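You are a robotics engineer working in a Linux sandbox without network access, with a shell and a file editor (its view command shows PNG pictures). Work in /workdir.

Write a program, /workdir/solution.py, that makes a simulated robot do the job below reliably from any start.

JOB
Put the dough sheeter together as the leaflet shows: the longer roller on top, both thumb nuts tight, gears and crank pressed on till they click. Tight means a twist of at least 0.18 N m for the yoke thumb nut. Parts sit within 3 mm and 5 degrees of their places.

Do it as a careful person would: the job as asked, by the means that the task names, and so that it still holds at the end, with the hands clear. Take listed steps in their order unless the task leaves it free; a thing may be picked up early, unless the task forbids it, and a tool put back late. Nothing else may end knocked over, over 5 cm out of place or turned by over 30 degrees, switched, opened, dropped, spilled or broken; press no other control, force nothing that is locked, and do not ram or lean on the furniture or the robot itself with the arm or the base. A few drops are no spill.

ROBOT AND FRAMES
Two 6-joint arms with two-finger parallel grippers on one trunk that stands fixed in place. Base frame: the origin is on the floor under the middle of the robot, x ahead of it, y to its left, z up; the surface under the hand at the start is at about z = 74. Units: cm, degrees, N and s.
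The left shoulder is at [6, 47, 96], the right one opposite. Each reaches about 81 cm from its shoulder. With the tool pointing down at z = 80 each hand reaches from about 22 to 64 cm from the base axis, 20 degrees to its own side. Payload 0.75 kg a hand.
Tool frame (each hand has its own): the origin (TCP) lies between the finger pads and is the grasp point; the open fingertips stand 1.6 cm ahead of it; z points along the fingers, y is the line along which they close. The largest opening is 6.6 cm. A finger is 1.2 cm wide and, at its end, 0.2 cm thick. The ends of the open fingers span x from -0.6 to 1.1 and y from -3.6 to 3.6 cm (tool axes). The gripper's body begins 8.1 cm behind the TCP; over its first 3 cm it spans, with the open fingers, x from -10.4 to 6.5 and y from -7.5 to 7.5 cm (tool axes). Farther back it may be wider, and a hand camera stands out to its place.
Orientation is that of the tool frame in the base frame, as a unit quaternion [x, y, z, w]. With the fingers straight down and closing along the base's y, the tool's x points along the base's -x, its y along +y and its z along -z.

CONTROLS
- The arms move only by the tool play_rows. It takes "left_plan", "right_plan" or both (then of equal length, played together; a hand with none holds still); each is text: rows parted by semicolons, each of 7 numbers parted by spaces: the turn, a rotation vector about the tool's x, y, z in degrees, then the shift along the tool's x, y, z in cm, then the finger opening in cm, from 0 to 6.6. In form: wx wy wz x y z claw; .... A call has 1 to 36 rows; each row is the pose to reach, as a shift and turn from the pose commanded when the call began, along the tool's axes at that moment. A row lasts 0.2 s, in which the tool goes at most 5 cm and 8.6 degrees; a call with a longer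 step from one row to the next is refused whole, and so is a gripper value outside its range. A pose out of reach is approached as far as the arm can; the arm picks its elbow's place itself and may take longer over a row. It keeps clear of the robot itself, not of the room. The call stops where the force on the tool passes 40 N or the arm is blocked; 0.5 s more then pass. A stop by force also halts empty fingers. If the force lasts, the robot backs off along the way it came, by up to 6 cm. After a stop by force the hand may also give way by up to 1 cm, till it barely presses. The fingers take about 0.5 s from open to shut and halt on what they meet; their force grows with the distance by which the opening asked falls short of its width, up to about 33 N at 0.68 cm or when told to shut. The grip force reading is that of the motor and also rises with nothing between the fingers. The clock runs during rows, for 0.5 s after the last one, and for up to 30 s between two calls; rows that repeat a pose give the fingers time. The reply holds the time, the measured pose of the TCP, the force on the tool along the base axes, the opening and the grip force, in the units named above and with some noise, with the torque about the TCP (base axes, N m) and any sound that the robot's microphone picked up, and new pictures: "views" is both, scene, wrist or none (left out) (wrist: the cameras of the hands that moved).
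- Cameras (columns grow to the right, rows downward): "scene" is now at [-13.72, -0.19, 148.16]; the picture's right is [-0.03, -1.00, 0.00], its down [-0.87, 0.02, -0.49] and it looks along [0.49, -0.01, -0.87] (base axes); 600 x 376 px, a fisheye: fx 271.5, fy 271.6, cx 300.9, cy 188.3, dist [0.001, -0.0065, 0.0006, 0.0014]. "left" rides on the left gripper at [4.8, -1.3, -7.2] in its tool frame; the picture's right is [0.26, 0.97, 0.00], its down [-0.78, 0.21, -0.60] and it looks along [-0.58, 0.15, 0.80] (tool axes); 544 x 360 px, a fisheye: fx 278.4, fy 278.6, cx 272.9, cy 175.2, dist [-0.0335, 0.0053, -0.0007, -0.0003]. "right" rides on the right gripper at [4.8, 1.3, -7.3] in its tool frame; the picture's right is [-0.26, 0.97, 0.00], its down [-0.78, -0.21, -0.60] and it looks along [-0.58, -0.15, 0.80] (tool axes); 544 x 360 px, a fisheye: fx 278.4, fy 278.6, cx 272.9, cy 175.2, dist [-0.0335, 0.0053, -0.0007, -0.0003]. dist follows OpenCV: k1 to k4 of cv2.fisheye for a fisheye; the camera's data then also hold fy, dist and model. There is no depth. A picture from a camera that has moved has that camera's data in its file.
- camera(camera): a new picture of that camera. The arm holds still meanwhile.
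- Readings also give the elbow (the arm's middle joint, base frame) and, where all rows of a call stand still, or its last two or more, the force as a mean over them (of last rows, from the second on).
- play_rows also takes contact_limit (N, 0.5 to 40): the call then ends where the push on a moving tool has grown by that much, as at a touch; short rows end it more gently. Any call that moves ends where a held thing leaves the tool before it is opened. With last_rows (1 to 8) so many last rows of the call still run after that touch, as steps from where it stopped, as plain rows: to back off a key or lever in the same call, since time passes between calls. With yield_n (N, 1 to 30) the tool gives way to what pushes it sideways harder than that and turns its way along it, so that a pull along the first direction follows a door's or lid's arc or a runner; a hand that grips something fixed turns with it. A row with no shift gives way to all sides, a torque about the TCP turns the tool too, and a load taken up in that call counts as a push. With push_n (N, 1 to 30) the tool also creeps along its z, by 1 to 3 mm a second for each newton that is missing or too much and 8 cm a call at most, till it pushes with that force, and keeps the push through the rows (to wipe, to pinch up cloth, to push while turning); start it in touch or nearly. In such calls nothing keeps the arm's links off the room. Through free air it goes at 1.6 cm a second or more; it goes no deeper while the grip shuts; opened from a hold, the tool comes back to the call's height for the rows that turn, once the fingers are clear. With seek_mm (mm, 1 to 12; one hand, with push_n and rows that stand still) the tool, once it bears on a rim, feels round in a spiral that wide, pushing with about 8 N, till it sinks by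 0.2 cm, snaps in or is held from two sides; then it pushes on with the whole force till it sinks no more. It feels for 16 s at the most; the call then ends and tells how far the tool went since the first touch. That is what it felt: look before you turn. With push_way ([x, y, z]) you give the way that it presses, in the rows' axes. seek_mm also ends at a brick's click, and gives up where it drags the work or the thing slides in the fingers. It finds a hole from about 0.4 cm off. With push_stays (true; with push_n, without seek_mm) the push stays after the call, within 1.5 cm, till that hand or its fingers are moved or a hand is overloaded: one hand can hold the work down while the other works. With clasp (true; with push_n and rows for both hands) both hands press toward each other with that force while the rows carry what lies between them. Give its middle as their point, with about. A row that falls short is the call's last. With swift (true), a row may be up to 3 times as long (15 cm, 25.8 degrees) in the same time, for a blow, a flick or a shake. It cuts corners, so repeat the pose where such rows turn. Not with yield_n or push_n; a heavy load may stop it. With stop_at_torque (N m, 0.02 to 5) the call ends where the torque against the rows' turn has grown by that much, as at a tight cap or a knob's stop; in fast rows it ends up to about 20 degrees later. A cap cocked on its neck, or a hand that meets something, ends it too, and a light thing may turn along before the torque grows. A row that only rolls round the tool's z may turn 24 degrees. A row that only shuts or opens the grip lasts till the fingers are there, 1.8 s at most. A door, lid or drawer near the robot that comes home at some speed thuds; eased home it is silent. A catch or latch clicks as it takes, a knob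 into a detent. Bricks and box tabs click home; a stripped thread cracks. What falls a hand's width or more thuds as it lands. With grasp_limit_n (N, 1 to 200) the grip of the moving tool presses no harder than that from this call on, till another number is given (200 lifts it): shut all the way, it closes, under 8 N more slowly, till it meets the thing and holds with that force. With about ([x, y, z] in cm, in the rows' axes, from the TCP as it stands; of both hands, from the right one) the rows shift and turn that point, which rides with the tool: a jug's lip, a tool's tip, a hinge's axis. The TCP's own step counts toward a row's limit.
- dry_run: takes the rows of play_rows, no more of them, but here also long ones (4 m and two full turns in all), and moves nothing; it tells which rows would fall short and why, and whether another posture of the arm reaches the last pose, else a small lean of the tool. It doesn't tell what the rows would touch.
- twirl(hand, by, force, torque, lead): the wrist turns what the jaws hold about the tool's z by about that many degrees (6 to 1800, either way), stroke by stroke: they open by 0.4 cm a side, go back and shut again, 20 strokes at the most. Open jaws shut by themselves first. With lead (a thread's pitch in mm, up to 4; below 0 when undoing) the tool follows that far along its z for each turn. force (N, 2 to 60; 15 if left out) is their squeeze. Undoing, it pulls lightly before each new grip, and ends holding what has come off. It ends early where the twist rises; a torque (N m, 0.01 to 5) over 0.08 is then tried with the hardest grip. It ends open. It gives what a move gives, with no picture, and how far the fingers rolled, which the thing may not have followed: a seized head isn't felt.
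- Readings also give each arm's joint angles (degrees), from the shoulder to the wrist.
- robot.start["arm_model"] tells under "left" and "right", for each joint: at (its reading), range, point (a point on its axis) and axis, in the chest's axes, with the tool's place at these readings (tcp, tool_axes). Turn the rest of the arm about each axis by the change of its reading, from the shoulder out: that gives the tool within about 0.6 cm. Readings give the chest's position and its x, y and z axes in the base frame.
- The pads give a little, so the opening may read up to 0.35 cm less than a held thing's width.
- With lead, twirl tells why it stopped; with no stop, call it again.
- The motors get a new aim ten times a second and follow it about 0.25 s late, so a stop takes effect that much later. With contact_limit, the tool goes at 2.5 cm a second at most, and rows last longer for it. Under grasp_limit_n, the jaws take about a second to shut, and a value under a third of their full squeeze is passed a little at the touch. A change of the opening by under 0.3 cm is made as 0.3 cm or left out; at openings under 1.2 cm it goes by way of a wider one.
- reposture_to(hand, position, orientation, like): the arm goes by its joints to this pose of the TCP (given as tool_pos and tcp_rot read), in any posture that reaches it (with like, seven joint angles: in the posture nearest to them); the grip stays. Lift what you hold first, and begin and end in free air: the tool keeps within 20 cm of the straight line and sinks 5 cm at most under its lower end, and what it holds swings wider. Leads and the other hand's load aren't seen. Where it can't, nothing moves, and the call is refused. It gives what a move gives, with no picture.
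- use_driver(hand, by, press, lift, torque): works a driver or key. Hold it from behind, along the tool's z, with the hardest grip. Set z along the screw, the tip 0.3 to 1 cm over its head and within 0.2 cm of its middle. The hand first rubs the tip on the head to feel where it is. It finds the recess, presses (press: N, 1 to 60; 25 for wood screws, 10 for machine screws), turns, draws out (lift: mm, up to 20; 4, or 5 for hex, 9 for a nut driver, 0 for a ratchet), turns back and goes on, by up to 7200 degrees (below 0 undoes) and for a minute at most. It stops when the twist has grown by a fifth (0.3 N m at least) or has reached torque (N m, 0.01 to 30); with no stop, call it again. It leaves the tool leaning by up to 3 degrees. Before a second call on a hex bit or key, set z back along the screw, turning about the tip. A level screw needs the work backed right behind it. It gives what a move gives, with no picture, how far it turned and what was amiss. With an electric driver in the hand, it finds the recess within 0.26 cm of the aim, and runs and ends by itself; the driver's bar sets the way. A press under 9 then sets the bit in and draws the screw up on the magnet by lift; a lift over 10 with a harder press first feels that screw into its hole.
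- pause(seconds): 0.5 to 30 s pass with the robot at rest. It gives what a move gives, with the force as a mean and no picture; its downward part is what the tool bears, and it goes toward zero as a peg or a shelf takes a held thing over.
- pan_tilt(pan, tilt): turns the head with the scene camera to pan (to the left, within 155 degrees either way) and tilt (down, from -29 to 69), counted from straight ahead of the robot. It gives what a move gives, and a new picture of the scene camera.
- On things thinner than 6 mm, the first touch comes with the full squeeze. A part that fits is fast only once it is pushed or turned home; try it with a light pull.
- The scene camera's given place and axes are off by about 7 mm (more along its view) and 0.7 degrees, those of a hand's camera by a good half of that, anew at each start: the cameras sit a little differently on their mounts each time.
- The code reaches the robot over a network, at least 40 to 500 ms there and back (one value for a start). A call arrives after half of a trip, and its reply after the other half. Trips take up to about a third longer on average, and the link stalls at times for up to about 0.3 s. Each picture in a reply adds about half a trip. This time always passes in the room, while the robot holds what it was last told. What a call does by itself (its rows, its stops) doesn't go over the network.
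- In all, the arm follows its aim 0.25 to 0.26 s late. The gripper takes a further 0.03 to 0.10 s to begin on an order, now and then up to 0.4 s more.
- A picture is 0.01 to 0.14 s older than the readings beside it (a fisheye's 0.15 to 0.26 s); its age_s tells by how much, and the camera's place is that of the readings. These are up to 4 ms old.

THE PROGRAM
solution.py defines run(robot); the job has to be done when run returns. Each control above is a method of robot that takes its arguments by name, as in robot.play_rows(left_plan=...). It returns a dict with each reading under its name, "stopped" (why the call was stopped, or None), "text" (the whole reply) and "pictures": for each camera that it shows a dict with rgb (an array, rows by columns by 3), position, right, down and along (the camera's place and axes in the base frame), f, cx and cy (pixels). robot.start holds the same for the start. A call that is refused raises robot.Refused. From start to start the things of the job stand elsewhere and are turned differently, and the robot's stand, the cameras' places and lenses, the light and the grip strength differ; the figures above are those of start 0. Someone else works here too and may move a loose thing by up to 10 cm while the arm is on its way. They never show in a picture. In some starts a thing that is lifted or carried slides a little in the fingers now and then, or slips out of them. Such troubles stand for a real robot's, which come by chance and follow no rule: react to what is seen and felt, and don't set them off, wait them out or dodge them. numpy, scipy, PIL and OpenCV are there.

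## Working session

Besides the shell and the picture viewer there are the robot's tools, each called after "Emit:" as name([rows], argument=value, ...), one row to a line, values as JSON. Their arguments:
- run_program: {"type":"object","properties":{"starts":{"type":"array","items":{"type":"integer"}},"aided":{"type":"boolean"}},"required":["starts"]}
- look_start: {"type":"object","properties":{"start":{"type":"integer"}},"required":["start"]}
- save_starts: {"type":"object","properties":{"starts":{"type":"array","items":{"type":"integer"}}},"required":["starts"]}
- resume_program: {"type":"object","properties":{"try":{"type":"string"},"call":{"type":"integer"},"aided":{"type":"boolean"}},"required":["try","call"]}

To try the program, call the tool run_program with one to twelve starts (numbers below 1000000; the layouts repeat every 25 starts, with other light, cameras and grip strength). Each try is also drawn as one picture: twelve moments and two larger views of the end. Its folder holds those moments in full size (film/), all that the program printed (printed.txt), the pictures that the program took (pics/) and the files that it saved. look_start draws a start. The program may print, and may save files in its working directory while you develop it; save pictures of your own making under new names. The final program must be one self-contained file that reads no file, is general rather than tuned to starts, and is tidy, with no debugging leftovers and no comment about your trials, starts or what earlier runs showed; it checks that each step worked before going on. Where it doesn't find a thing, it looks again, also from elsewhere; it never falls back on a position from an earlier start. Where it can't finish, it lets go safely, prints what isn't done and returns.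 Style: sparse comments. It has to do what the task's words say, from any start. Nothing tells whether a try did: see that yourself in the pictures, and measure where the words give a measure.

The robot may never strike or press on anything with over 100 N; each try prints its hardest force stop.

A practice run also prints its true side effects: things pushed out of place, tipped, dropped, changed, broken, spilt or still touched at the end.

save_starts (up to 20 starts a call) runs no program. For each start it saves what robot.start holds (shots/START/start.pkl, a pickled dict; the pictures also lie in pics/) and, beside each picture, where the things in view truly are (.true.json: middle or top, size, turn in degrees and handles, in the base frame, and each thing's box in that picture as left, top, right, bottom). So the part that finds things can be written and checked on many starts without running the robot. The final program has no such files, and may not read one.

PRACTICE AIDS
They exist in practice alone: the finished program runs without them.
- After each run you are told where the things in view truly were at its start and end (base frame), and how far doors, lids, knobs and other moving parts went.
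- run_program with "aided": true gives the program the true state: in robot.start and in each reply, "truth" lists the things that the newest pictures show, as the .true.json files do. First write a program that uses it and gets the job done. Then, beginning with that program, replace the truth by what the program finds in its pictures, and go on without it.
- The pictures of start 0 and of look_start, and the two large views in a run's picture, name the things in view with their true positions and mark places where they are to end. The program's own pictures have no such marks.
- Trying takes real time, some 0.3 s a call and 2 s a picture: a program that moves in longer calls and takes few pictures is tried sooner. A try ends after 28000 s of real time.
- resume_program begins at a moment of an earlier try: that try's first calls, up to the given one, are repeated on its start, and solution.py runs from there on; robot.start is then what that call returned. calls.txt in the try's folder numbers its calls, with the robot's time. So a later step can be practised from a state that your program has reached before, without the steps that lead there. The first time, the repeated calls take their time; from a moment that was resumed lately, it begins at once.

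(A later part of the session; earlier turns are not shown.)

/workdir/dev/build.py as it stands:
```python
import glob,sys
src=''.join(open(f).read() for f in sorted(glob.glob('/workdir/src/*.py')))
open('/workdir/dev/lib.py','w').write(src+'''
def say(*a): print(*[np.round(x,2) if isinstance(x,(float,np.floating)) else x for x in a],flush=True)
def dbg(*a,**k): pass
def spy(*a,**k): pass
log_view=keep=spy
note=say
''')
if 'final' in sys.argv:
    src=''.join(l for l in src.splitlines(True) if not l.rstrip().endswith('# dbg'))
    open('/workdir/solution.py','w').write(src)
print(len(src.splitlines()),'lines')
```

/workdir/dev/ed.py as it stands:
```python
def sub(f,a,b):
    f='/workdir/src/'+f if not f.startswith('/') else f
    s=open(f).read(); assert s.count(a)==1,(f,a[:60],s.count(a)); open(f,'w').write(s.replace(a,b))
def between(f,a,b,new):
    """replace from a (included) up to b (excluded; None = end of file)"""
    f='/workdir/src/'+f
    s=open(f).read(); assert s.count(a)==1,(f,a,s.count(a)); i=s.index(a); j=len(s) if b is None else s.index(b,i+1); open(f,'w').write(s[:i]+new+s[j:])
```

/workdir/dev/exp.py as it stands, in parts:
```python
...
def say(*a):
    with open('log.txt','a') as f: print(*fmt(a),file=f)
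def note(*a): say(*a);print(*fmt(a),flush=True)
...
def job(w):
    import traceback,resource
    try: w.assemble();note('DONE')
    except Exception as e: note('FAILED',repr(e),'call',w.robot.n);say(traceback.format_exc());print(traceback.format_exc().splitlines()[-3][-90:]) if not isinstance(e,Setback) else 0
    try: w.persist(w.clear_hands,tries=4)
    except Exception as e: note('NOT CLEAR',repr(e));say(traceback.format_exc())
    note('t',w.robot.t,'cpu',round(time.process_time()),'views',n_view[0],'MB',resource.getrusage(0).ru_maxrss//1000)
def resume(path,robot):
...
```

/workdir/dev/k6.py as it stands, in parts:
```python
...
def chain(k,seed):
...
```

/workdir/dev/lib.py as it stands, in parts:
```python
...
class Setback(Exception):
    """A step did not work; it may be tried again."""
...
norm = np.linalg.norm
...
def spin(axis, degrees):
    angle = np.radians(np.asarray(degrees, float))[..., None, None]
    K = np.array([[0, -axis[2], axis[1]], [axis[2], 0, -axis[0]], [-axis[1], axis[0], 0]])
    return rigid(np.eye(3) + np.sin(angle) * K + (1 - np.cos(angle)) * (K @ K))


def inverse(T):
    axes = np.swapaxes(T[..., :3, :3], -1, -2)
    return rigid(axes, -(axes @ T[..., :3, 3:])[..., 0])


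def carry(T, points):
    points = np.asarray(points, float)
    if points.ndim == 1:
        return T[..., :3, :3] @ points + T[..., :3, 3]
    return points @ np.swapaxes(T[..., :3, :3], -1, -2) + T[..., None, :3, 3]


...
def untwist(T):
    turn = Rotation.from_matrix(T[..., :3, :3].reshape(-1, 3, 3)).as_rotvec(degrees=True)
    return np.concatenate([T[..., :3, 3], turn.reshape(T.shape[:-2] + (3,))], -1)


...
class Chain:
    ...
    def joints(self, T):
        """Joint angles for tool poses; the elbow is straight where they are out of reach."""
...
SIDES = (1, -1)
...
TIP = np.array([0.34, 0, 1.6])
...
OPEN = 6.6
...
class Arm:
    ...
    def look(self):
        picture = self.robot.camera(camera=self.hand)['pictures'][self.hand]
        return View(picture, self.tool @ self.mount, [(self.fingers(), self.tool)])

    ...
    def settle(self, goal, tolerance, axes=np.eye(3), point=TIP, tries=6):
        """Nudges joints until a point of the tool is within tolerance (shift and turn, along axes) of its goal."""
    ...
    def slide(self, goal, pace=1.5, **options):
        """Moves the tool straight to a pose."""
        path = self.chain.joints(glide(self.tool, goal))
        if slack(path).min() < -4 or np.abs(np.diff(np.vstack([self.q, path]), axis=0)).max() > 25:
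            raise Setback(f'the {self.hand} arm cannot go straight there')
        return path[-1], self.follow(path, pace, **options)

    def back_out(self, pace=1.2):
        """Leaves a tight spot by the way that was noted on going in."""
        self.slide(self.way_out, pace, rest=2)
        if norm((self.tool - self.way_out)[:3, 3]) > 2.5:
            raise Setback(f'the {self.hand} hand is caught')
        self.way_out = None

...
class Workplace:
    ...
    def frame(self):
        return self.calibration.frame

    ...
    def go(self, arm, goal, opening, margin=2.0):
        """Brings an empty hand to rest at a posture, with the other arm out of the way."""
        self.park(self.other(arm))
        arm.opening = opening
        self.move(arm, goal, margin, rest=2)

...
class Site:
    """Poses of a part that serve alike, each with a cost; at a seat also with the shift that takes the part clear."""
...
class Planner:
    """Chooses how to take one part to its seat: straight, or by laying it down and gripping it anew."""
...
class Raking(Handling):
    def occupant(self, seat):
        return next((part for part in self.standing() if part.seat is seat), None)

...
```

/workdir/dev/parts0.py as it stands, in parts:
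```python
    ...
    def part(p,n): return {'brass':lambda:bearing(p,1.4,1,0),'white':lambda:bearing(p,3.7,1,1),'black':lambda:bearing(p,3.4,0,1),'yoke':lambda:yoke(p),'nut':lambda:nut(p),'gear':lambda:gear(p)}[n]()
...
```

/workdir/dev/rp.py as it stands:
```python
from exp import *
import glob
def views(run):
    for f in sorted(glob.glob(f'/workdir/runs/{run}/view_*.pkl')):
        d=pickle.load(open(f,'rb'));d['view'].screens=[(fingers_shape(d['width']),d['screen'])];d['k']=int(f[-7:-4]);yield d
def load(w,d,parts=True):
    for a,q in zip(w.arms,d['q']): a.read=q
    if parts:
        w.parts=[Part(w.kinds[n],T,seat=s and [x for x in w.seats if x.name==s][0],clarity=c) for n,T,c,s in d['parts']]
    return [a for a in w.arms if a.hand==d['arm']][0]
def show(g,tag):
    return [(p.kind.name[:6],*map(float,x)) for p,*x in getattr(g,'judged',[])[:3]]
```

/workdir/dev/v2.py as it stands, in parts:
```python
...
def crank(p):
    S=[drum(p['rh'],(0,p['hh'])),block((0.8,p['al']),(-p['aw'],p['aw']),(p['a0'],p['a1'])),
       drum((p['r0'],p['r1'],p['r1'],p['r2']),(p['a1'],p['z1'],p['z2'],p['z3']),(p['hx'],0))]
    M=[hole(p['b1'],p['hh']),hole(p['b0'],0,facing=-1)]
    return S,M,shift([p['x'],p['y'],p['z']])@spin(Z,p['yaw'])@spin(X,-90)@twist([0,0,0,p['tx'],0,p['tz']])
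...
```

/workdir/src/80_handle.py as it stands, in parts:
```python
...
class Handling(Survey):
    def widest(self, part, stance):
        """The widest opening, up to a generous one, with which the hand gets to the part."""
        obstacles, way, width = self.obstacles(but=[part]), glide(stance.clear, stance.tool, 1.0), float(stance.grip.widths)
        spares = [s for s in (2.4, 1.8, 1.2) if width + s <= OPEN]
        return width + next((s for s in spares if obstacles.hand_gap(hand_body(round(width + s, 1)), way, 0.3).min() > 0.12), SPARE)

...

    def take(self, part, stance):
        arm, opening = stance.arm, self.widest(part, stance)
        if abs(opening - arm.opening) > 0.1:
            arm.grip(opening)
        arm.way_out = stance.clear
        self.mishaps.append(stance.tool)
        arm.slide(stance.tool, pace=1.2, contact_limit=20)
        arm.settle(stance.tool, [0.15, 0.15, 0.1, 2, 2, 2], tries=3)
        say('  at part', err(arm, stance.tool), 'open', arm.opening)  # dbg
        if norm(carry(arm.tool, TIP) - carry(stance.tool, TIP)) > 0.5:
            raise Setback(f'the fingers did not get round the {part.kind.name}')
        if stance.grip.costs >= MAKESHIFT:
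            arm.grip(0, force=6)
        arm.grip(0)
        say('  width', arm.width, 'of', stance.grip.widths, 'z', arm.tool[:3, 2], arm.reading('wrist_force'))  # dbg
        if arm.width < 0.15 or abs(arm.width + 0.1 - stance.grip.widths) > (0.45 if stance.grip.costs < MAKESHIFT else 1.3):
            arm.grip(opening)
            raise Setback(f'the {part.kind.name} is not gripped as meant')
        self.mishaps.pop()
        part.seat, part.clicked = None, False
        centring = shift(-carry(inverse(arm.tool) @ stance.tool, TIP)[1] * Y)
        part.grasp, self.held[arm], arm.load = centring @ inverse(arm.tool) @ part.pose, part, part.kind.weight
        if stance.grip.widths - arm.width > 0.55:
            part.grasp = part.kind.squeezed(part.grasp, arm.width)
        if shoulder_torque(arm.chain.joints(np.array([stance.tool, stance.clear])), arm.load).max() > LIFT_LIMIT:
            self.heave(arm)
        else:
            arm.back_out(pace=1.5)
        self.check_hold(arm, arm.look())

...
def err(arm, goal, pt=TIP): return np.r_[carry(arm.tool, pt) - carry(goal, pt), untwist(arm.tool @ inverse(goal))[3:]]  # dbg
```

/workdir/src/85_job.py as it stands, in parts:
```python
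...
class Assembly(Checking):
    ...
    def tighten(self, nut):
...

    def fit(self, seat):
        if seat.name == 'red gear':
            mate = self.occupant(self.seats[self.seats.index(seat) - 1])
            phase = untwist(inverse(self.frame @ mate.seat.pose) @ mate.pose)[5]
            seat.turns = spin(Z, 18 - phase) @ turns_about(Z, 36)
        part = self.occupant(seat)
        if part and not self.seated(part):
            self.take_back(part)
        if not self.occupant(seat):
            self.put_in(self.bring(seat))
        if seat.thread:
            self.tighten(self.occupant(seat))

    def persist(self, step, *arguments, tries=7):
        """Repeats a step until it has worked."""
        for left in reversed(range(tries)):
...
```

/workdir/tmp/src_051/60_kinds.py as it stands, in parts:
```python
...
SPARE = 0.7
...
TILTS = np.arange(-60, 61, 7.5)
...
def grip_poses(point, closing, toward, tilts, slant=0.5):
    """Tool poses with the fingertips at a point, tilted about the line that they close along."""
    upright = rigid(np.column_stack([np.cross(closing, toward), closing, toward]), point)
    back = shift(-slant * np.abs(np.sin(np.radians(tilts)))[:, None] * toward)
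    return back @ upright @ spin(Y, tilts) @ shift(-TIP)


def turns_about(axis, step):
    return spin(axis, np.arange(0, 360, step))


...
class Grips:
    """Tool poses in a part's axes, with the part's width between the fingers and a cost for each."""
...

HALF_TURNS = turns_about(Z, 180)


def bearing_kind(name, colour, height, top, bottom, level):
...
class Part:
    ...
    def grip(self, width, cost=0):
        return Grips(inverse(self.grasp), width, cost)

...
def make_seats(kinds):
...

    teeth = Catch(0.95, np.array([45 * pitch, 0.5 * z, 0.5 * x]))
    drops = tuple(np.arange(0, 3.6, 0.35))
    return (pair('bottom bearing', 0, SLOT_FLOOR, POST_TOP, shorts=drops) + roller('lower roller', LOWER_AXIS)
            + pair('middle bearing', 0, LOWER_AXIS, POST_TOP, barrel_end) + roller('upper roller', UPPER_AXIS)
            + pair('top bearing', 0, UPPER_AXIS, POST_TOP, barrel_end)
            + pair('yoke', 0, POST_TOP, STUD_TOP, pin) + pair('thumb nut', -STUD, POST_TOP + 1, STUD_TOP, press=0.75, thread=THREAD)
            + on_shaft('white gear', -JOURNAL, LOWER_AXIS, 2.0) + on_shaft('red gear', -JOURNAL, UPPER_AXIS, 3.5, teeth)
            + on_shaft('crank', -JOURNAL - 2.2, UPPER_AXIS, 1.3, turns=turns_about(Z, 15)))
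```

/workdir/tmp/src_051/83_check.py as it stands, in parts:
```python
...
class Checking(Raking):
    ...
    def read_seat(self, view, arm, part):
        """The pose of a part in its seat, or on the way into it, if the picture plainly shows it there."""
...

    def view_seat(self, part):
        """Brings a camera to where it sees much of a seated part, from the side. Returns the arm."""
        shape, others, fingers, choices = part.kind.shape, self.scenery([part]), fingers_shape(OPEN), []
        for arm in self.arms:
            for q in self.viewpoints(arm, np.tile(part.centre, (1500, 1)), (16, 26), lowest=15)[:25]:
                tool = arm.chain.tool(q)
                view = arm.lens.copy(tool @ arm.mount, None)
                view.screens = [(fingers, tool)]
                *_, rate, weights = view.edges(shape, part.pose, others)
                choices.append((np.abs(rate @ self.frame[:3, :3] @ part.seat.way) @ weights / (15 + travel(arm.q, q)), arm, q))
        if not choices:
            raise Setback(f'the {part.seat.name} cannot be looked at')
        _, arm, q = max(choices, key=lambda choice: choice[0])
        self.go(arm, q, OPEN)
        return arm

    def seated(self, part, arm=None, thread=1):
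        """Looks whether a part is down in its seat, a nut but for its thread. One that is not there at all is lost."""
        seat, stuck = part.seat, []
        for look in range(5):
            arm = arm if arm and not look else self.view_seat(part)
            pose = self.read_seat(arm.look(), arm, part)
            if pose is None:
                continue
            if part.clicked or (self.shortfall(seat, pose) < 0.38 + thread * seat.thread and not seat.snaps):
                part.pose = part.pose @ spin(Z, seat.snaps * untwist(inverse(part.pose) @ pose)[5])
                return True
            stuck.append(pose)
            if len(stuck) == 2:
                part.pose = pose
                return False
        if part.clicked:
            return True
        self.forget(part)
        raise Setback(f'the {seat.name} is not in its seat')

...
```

```bash
cd /workdir/dev; cat > /tmp/e.py <<'EOF'
from ed import *
sub('83_check.py','''    def view_seat(self, part):
        """Brings a camera to where it sees much of a seated part, from the side. Returns the arm."""''','''    def view_seat(self, part, way):
        """Brings a camera to where it sees best how far a seated part lies along a way. Returns the arm."""''')
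sub('83_check.py','self.frame[:3, :3] @ part.seat.way) @ weights','self.frame[:3, :3] @ way) @ weights')
sub('83_check.py','else self.view_seat(part)','else self.view_seat(part, seat.way)')
sub('60_kinds.py',"UPPER_AXIS, 1.3, turns=turns_about(Z, 15)))","UPPER_AXIS, 1.3, turns=HANGING @ spin(Z, np.arange(-135, 136, 15))))")
sub('60_kinds.py',"HALF_TURNS = turns_about(Z, 180)\n","HALF_TURNS = turns_about(Z, 180)\nHANGING = spin(Z, -90)\n")
sub('85_job.py','''    def fit(self, seat):
''','''    def hang_down(self, crank):
        """Wide open fingers close gently on the crank's handle, a little nearer to plumb than it stands, till it hangs."""
        plumb = self.frame @ crank.seat.pose @ HANGING
        grips = Grips(np.vstack([grip_poses([6, 0, 4], s * Y, -Z, TILTS, 0) for s in SIDES]), OPEN - SPARE, 0)
        for _ in range(8):
            arm = self.view_seat(crank, X)
            pose = self.read_seat(arm.look(), arm, crank)
            if pose is None:
                continue
            swing = untwist(inverse(plumb) @ pose)[5]
            crank.pose = plumb @ spin(Z, swing)
            note('  swing', swing)  # dbg
            if abs(swing) < 3:
                return
            planner, site = Planner(self, crank), Site(plumb[None] @ spin(Z, swing - np.clip(swing, -15, 15)), np.zeros(1))
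            stance = min((planner.stance(arm, site, grip) for arm in self.arms for grip in grips), key=lambda stance: stance.cost)
            if stance.arm is None:
                break
            self.go(stance.arm, stance.arm.chain.joints(stance.clear), OPEN)
            self.reach(stance)
            stance.arm.grip(0, force=5)
            say('  handle', stance.arm.width, err(stance.arm, stance.tool))  # dbg
            stance.arm.grip(OPEN)
            stance.arm.back_out()
        raise Setback('the crank does not hang straight down')

    def fit(self, seat):
''')
sub('85_job.py','''            self.tighten(self.occupant(seat))
''','''            self.tighten(self.occupant(seat))
        if seat.name == 'crank':
            self.hang_down(self.occupant(seat))
''')
sub('80_handle.py','''    def take(self, part, stance):
        arm, opening = stance.arm, self.widest(part, stance)
        if abs(opening - arm.opening) > 0.1:
            arm.grip(opening)
        arm.way_out = stance.clear
        self.mishaps.append(stance.tool)
        arm.slide(stance.tool, pace=1.2, contact_limit=20)
        arm.settle(stance.tool, [0.15, 0.15, 0.1, 2, 2, 2], tries=3)
        say('  at part', err(arm, stance.tool), 'open', arm.opening)  # dbg
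        if norm(carry(arm.tool, TIP) - carry(stance.tool, TIP)) > 0.5:
            raise Setback(f'the fingers did not get round the {part.kind.name}')
''','''    def reach_round(self, part, stance):
        """Brings the open fingers round a part. The stance counts as a mishap until the caller takes that back."""
        arm = stance.arm
        arm.way_out = stance.clear
        self.mishaps.append(stance.tool)
        arm.slide(stance.tool, pace=1.2, contact_limit=20)
        arm.settle(stance.tool, [0.15, 0.15, 0.1, 2, 2, 2], tries=3)
        say('  at part', err(arm, stance.tool), 'open', arm.opening)  # dbg
        if norm(carry(arm.tool, TIP) - carry(stance.tool, TIP)) > 0.5:
            raise Setback(f'the fingers did not get round the {part.kind.name}')

    def take(self, part, stance):
        arm, opening = stance.arm, self.widest(part, stance)
        if abs(opening - arm.opening) > 0.1:
            arm.grip(opening)
        self.reach_round(part, stance)
''')
sub('85_job.py','''            self.reach(stance)
''','''            self.reach_round(crank, stance)
''')
sub('85_job.py','''            stance.arm.grip(OPEN)
''','''            stance.arm.grip(OPEN)
            self.mishaps.pop()
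''')
EOF
PYTHONPATH=. python /tmp/e.py; grep -n "view_seat" ../src/*.py; python build.py; cd ..; cat > solution.py <<'EOF'
import sys; sys.path.insert(0,'/workdir/dev')
from exp import *
def run(robot):
    w=resume('054_start151/ck_s14.pkl',robot); w.mishaps=[]; job(w)
EOF
```

```text
../src/83_check.py:47:    def view_seat(self, part, way):
../src/83_check.py:67:            arm = arm if arm and not look else self.view_seat(part, seat.way)
../src/85_job.py:110:            arm = self.view_seat(crank, X)
3042 lines
```

Emit:
resume_program(try="054_start151", call=727)

```text
start 151: the program ran to its end; ended at 2105 s after 167 calls; force stops 0; side effects: none; picture: runs/055_start151/film.png
truly, at the start (base frame, cm): brass bottom bearing middle [38.8, 27.5, 74.7], turned -12.0 degrees; brass bottom bearing middle [39.9, -17.4, 74.7], turned 58.0 degrees; white middle bearing middle [42.4, -3.2, 75.9], turned -179.0 degrees; white middle bearing middle [44.6, 24.3, 75.9], turned 133.0 degrees; black top bearing middle [46.6, 38.9, 75.7], turned 37.0 degrees; black top bearing middle [63.3, 12.4, 75.7], turned 149.0 degrees; lower sheeter roller middle [57.0, 30.8, 76.6], turned -28.0 degrees; upper sheeter roller middle [63.4, 26.5, 76.6], turned 152.0 degrees; green sheeter yoke middle [51.8, -20.4, 74.5], turned -156.0 degrees; yoke thumb nut middle [58.9, -36.9, 74.6], turned 127.0 degrees; yoke thumb nut middle [52.8, -32.1, 74.6], turned -1.0 degrees; white sheeter gear middle [40.9, -29.4, 75.1], turned -159.0 degrees; red sheeter gear middle [62.5, -50.2, 75.1], turned 66.0 degrees; sheeter crank middle [63.8, -25.6, 75.0], turned 41.0 degrees; roller rest middle [60.8, 29.8, 74.7], turned -118.0 degrees
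truly, at the end (base frame, cm): brass bottom bearing middle [55.0, 2.5, 80.9], turned 90.0 degrees; brass bottom bearing middle [55.0, -12.4, 80.9], turned 90.0 degrees; white middle bearing middle [55.0, -12.4, 83.5], turned 90.0 degrees; white middle bearing middle [55.0, 2.5, 83.5], turned 90.0 degrees; black top bearing middle [55.0, 2.5, 87.0], turned -90.0 degrees; black top bearing middle [55.0, -12.4, 87.0], turned 90.0 degrees; lower sheeter roller middle [55.0, -5.9, 81.6], turned 180.0 degrees; upper sheeter roller middle [55.1, -6.7, 85.3], turned 180.0 degrees; green sheeter yoke middle [54.9, -12.5, 89.3], turned -90.0 degrees; green sheeter yoke middle [55.0, 2.4, 89.3], turned 90.0 degrees; yoke thumb nut middle [52.3, -12.4, 90.4], turned 87.0 degrees; yoke thumb nut middle [52.3, 2.4, 90.4], turned -47.0 degrees; white sheeter gear middle [55.0, -14.8, 81.6], turned 180.0 degrees; red sheeter gear middle [55.0, -14.8, 85.3], turned 180.0 degrees; sheeter crank middle [54.9, -18.9, 82.3], turned 180.0 degrees
  swing -19.08
  swing -4.16
  swing -3.65
  swing -4.11
  swing -4.27
  swing -3.99
  swing -4.49
  swing -3.66
SETBACK crank the crank does not hang straight down call 810
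  swing -4.13
  swing -4.08
  swing -4.02
  swing -3.86
  swing -3.81
  swing -4.04
  swing -3.99
  swing -4.16
SETBACK crank the crank does not hang straight down call 879
  swing -4.59
  swing -2.79
DONE
t 2104.8 cpu 22 views 24 MB 194
```

```bash
cd /workdir; grep -v "\[view" runs/055_start151/log.txt | cut -c1-200 | tail -75 | head -50; cat dev/v7.py dev/v1.py | head -40
```

```text
  seated 0.69 117.91 0.93 short -0.02
  swing -4.27
  at part [-0.1  -0.07  0.06  0.04 -0.1   0.28] open 6.6
  handle 1.84 [ 0.07 -0.04  0.02  0.1  -0.35  0.16]
  frame [-0.03  0.02 -0.01  0.09  0.04 -0.02] q 0.72 191.17
  seated 0.72 133.71 0.9 short 0.04
  swing -3.99
  at part [-0.08 -0.12 -0.06  0.33 -0.12  0.16] open 6.6
  handle 1.84 [ 0.13 -0.03 -0.07  0.16 -0.35  0.07]
  frame [-0.01  0.09  0.01  0.05  0.01 -0.04] q 0.71 183.85
  seated 0.7 110.77 0.93 short -0.01
  swing -4.49
  at part [-0.09  0.03 -0.08  0.32 -0.22  0.25] open 6.6
  handle 1.84 [ 0.09  0.14 -0.17  0.17 -0.34  0.03]
  frame [-0.05  0.    0.    0.13  0.19 -0.02] q 0.71 402.53
  seated 0.69 124.09 0.94 short -0.04
  swing -3.66
  at part [ 0.07  0.05 -0.06 -0.22 -0.24 -0.31] open 6.6
  handle 1.84 [ 0.09  0.06  0.09  0.16 -0.11 -0.21]
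SETBACK crank the crank does not hang straight down call 810
  frame [-0.02  0.05 -0.01  0.09  0.03 -0.04] q 0.71 205.23
  seated 0.67 105.34 0.94 short -0.02
  frame [-0.04  0.02 -0.    0.02 -0.07  0.09] q 0.7 192.54
  seated 0.73 128.5 0.89 short 0.07
  swing -4.13
  at part [ 0.06 -0.01 -0.02  0.01 -0.14  0.05] open 6.6
  handle 1.84 [ 0.23  0.04 -0.09  0.04 -0.24 -0.  ]
  frame [-0.02  0.01 -0.01  0.1   0.06 -0.05] q 0.73 216.39
  seated 0.69 110.25 0.93 short -0.04
  swing -4.08
  at part [ 0.12  0.1   0.03  0.36 -0.34 -0.17] open 6.6
  handle 1.84 [ 0.19 -0.03 -0.02  0.34 -0.4  -0.28]
  frame [-0.01  0.03 -0.01  0.04  0.01 -0.01] q 0.71 173.02
  seated 0.73 127.6 0.88 short 0.08
  swing -4.02
  at part [ 0.09 -0.08  0.06  0.13 -0.16 -0.31] open 6.6
  handle 1.84 [ 0.17 -0.   -0.1  -0.1  -0.5  -0.2 ]
  frame [-0.02  0.04  0.   -0.01 -0.02 -0.05] q 0.72 166.07
  seated 0.68 96.69 0.9 short -0.0
  swing -3.86
  at part [ 0.01  0.12 -0.04 -0.   -0.13 -0.11] open 6.6
  handle 1.84 [-0.04  0.18  0.06  0.15 -0.04  0.19]
  frame [-0.04 -0.01 -0.    0.08  0.07 -0.04] q 0.71 355.36
  seated 0.71 118.82 0.92 short 0.02
  swing -3.81
  at part [-0.01  0.05 -0.02 -0.08 -0.24 -0.02] open 6.6
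  handle 1.84 [ 0.06  0.07 -0.01 -0.07 -0.32 -0.04]
  frame [-0.07  0.02  0.    0.1   0.12 -0.02] q 0.72 208.75
  seated 0.72 111.88 0.92 short -0.01
  swing -4.04
from rp import *
import lib
run=sys.argv[1];ks=eval('['+sys.argv[2]+']');colour=sys.argv[3]
w=resume(f'{run}/ck_cal.pkl',None);ims=[]
for d in views(run):
    if d['k']<20: w.glance(d['view'],load(w,d))
def spy(g,c,pixel,found):
    if c==colour: print('  ',c,np.round(pixel),found and found.kind.name,show(g,''),getattr(g,'ends',None))
    spy.g=g
lib.spy=spy
for d in views(run):
    if d['k'] not in ks: continue
    arm=load(w,d);v=d['view'];t=w.parts[d['target']] if d['target'] is not None else None
    print(d['k']);w.observe(v,arm,t);g=spy.g
    im=v.rgb[...,::-1].copy();ims.append(im)
    ims.append(np.uint8(255*np.dstack([g.shares[colour],g.shares['bare'],g.top*0.5])))
cv2.imwrite('../tmp/a.png',tile(ims,4))
from rp import *
# python v1.py run k,k,k [half] : logged views with the parts as believed
run=sys.argv[1];ks=eval('['+sys.argv[2]+']');half=int(sys.argv[3]) if len(sys.argv)>3 else 0
w=resume(f'{run}/ck_cal.pkl',None);ims=[]
for d in views(run):
    if d['k'] not in ks: continue
    arm=load(w,d);v=d['view'];t=w.parts[d['target']] if d['target'] is not None else None
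    if d.get('held'): t=w.parts[d['held'][0]];t.pose=arm.tool@d['held'][1]
    items=[(p.kind.shape,p.pose,(255,0,255),w.scenery([p])) for p in w.parts if half==0 or p is t]
    im=draw(v,items,at=t.centre,half=half,size=390,rot=False) if half and t else draw(v,items,sc=1.15,rot=False)
    cv2.putText(im,f'{d["k"]} {d.get("tag")}',(4,16),0,.55,(255,255,0),2);ims.append(im)
cv2.imwrite('../tmp/a.png',tile(ims,min(len(ims),5 if half else 3)))
```

```bash
cd /workdir/dev; cat > /tmp/e.py <<'EOF'
from ed import *
sub('85_job.py','''        plumb = self.frame @ crank.seat.pose @ HANGING
''','''        plumb, aim = self.frame @ crank.seat.pose @ HANGING, None
''')
sub('85_job.py','''            planner, site = Planner(self, crank), Site(plumb[None] @ spin(Z, swing - np.clip(swing, -15, 15)), np.zeros(1))
''','''            aim = np.clip(0 if aim is None else aim - swing, swing - 15, swing + 15)
            planner, site = Planner(self, crank), Site(plumb[None] @ spin(Z, aim), np.zeros(1))
''')
EOF
PYTHONPATH=. python /tmp/e.py; python build.py
```

```text
3043 lines
```

Emit:
resume_program(try="054_start151", call=727)

```text
start 151: the program ran to its end; ended at 1722 s after 42 calls; force stops 0; side effects: none; picture: runs/056_start151/film.png
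truly, at the start (base frame, cm): brass bottom bearing middle [38.8, 27.5, 74.7], turned -12.0 degrees; brass bottom bearing middle [39.9, -17.4, 74.7], turned 58.0 degrees; white middle bearing middle [42.4, -3.2, 75.9], turned -179.0 degrees; white middle bearing middle [44.6, 24.3, 75.9], turned 133.0 degrees; black top bearing middle [46.6, 38.9, 75.7], turned 37.0 degrees; black top bearing middle [63.3, 12.4, 75.7], turned 149.0 degrees; lower sheeter roller middle [57.0, 30.8, 76.6], turned -28.0 degrees; upper sheeter roller middle [63.4, 26.5, 76.6], turned 152.0 degrees; green sheeter yoke middle [51.8, -20.4, 74.5], turned -156.0 degrees; yoke thumb nut middle [58.9, -36.9, 74.6], turned 127.0 degrees; yoke thumb nut middle [52.8, -32.1, 74.6], turned -1.0 degrees; white sheeter gear middle [40.9, -29.4, 75.1], turned -159.0 degrees; red sheeter gear middle [62.5, -50.2, 75.1], turned 66.0 degrees; sheeter crank middle [63.8, -25.6, 75.0], turned 41.0 degrees; roller rest middle [60.8, 29.8, 74.7], turned -118.0 degrees
truly, at the end (base frame, cm): lower sheeter roller middle [55.0, -5.9, 81.6], turned 180.0 degrees; upper sheeter roller middle [55.1, -6.7, 85.3], turned -180.0 degrees; green sheeter yoke middle [54.9, -12.5, 89.3], turned -90.0 degrees; green sheeter yoke middle [55.0, 2.4, 89.3], turned 90.0 degrees; yoke thumb nut middle [52.3, -12.4, 90.4], turned 87.0 degrees; yoke thumb nut middle [52.3, 2.4, 90.4], turned -47.0 degrees; white sheeter gear middle [55.0, -14.8, 81.6], turned 180.0 degrees; red sheeter gear middle [55.1, -14.8, 85.3], turned -180.0 degrees; sheeter crank middle [55.0, -18.9, 82.3], turned 179.0 degrees
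  swing -7.62
  swing -3.9
  swing -1.61
DONE
t 1721.8 cpu 6 views 7 MB 188
```

```bash
cd /workdir; tail -3 runs/054_start157/calls.txt | cut -c1-150; cat > solution.py <<'EOF'
import sys; sys.path.insert(0,'/workdir/dev')
from exp import *
def run(robot):
    w=resume('054_start157/ck_s14.pkl',robot); w.mishaps=[]
    for a in w.arms: a.note(robot.start); a.lost=True
    c=[p for p in w.parts if p.kind.name=='crank'][0]; s=w.seats[-1]
    c.seat=s; c.clicked=True; c.pose=c.home=w.frame@s.pose@spin(Z,75)
    job(w)
EOF
```

```text
608 1390.4 s camera
609 1395.9 s play_rows
610 1400.9 s play_rows
```

Emit:
resume_program(try="054_start157", call=610)

```text
start 157: the program ran to its end; ended at 1654 s after 86 calls; force stops 1, the hardest at 41 N; side effects: none; picture: runs/057_start157/film.png
truly, at the start (base frame, cm): brass bottom bearing middle [23.0, 42.3, 74.7], turned -58.0 degrees; white middle bearing middle [27.3, 60.0, 75.9], turned -63.0 degrees; white middle bearing middle [24.8, 34.5, 75.9], turned -93.0 degrees; black top bearing middle [29.9, 22.8, 75.7], turned -62.0 degrees; black top bearing middle [54.0, 30.2, 75.7], turned -87.0 degrees; lower sheeter roller middle [37.2, 46.8, 76.6], turned 11.0 degrees; upper sheeter roller middle [44.9, 47.5, 76.6], turned -169.0 degrees; green sheeter yoke middle [28.6, -11.0, 74.5], turned 146.0 degrees; green sheeter yoke middle [45.3, 0.3, 74.5], turned 159.0 degrees; yoke thumb nut middle [37.1, 0.3, 74.6], turned -6.0 degrees; yoke thumb nut middle [26.1, -1.5, 74.6], turned 48.0 degrees; white sheeter gear middle [42.0, -22.0, 75.1], turned 3.0 degrees; red sheeter gear middle [28.4, 8.2, 75.1], turned 33.0 degrees; sheeter crank middle [50.3, -13.0, 75.0], turned 115.0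 degrees; roller rest middle [40.8, 48.4, 74.7], turned -79.0 degrees
truly, at the end (base frame, cm): brass bottom bearing middle [40.0, 27.4, 80.9], turned -90.0 degrees; white middle bearing middle [40.0, 27.4, 83.5], turned -90.0 degrees; white middle bearing middle [40.0, 12.5, 83.5], turned -90.0 degrees; black top bearing middle [40.0, 12.5, 87.0], turned -90.0 degrees; black top bearing middle [40.0, 27.4, 87.0], turned -90.0 degrees; lower sheeter roller middle [40.0, 19.0, 81.6], turned 180.0 degrees; upper sheeter roller middle [40.0, 18.2, 85.3], turned 180.0 degrees; green sheeter yoke middle [40.1, 27.3, 89.3], turned 90.0 degrees; green sheeter yoke middle [40.1, 12.5, 89.3], turned 90.0 degrees; yoke thumb nut middle [37.3, 12.6, 90.4], turned 78.0 degrees; yoke thumb nut middle [37.3, 27.4, 90.4], turned 129.0 degrees; white sheeter gear middle [39.9, 10.1, 81.6], turned 0.0 degrees; red sheeter gear middle [40.0, 10.1, 85.3], turned 0.0 degrees; sheeter crank middle [40.0, 6.0, 82.3], turned 0.0 degrees; roller rest middle [40.8, 48.4, 74.7], turned -79.0 degrees
  swing 157.86
  swing 140.9
  swing 27.6
  swing 28.14
  swing 27.29
  swing 27.76
  swing 26.9
  swing 27.53
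SETBACK crank the crank does not hang straight down call 653
  swing 17.99
  swing 4.19
  swing 1.09
DONE
t 1653.8 cpu 22 views 13 MB 188
```

```bash
cd /workdir; grep -v "\[view" runs/057_start157/log.txt | cut -c1-200 | grep -v frame | tail -55; tail -88 runs/057_start157/calls.txt | head -30 | cut -c1-150
```

```text
== checkpoint s14 after call 588
  seated 0.69 131.97 0.86 short -0.04
  seated 0.7 153.04 0.85 short 0.01
  swing 157.86
  at part [ 0.03  0.04 -0.07 -0.07  0.51  0.17] open 6.6
  handle 1.85 [ 0.09  0.13 -0.04  0.1   0.46  0.17]
  seated 0.69 141.37 0.91 short -0.06
  swing 140.9
  at part [ 0.06 -0.07  0.05  0.26  0.38 -0.06] open 6.6
  handle 1.85 [ 0.14  0.01 -0.01  0.37  0.35 -0.13]
  seated 0.69 89.58 0.94 short 0.01
  swing 27.6
  at part [-0.01 -0.04  0.09  0.35  0.25 -0.38] open 6.6
  handle 1.85 [-0.12  0.14 -0.01  0.18  0.23 -0.12]
  seated 0.67 112.38 0.94 short 0.03
  swing 28.14
  at part [ 0.01  0.13 -0.05 -0.18  0.05 -0.31] open 6.6
  handle 1.82 [ 1.23 -0.39  0.17 -0.03 -0.3  -1.63]
  seated 0.73 137.07 0.89 short 0.05
  swing 27.29
  at part [ 0.12  0.09  0.1   0.04  0.12 -0.23] open 6.6
  handle 1.82 [ 1.4  -0.38  0.26  0.21 -0.19 -1.48]
  seated 0.69 136.77 0.88 short 0.11
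  swing 27.76
  at part [ 0.14  0.08  0.04  0.05  0.33 -0.36] open 6.6
  handle 1.8 [ 1.41 -0.38  0.2   0.36 -0.34 -1.55]
  seated 0.7 115.39 0.93 short 0.08
  swing 26.9
  at part [ 0.11 -0.07 -0.1  -0.04 -0.05 -0.05] open 6.6
  handle 1.82 [ 1.48 -0.51  0.17  0.41  0.03 -1.82]
  seated 0.7 123.58 0.92 short 0.16
  swing 27.53
  at part [ 0.03  0.02  0.04  0.71 -0.01  0.89] open 6.6
  handle 1.82 [ 1.37 -0.6   0.25  0.8  -0.03 -0.72]
SETBACK crank the crank does not hang straight down call 653
  seated 0.71 130.44 0.91 short 0.1
  seated 0.71 141.46 0.93 short 0.11
  swing 17.99
  at part [ 0.06 -0.02  0.03  0.05  0.06 -0.23] open 6.6
  handle 1.85 [ 0.2   0.09  0.05  0.21  0.12 -0.27]
  seated 0.66 123.93 0.92 short 0.09
  swing 4.19
  at part [ 0.08 -0.02  0.06  0.57  0.32  0.53] open 6.6
  handle 1.85 [ 0.04 -0.09  0.    0.43  0.61  0.78]
  seated 0.66 115.97 0.93 short 0.05
  swing 1.09
DONE
t 1653.8 cpu 22 views 13 MB 188
609 1395.9 s play_rows
610 1400.9 s play_rows
611 1403.2 s reposture_to
612 1407.8 s play_rows
613 1408.1 s camera
614 1414.9 s play_rows
615 1414.9 s camera
616 1420.6 s play_rows
617 1423.6 s play_rows
618 1427.6 s play_rows
619 1428.6 s play_rows
620 1431.2 s play_rows
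621 1437.8 s play_rows
622 1437.8 s camera
623 1444.6 s play_rows
624 1447.7 s play_rows
625 1452.2 s play_rows
626 1453.2 s play_rows
627 1455.8 s play_rows
628 1462.4 s play_rows
629 1462.5 s camera
630 1468.4 s play_rows
631 1471.5 s play_rows
632 1476.0 s play_rows
633 1477.2 s play_rows
634 1479.7 s play_rows
635 1485.2 s play_rows
636 1485.3 s camera
637 1488.8 s play_rows
638 1491.9 s play_rows
```

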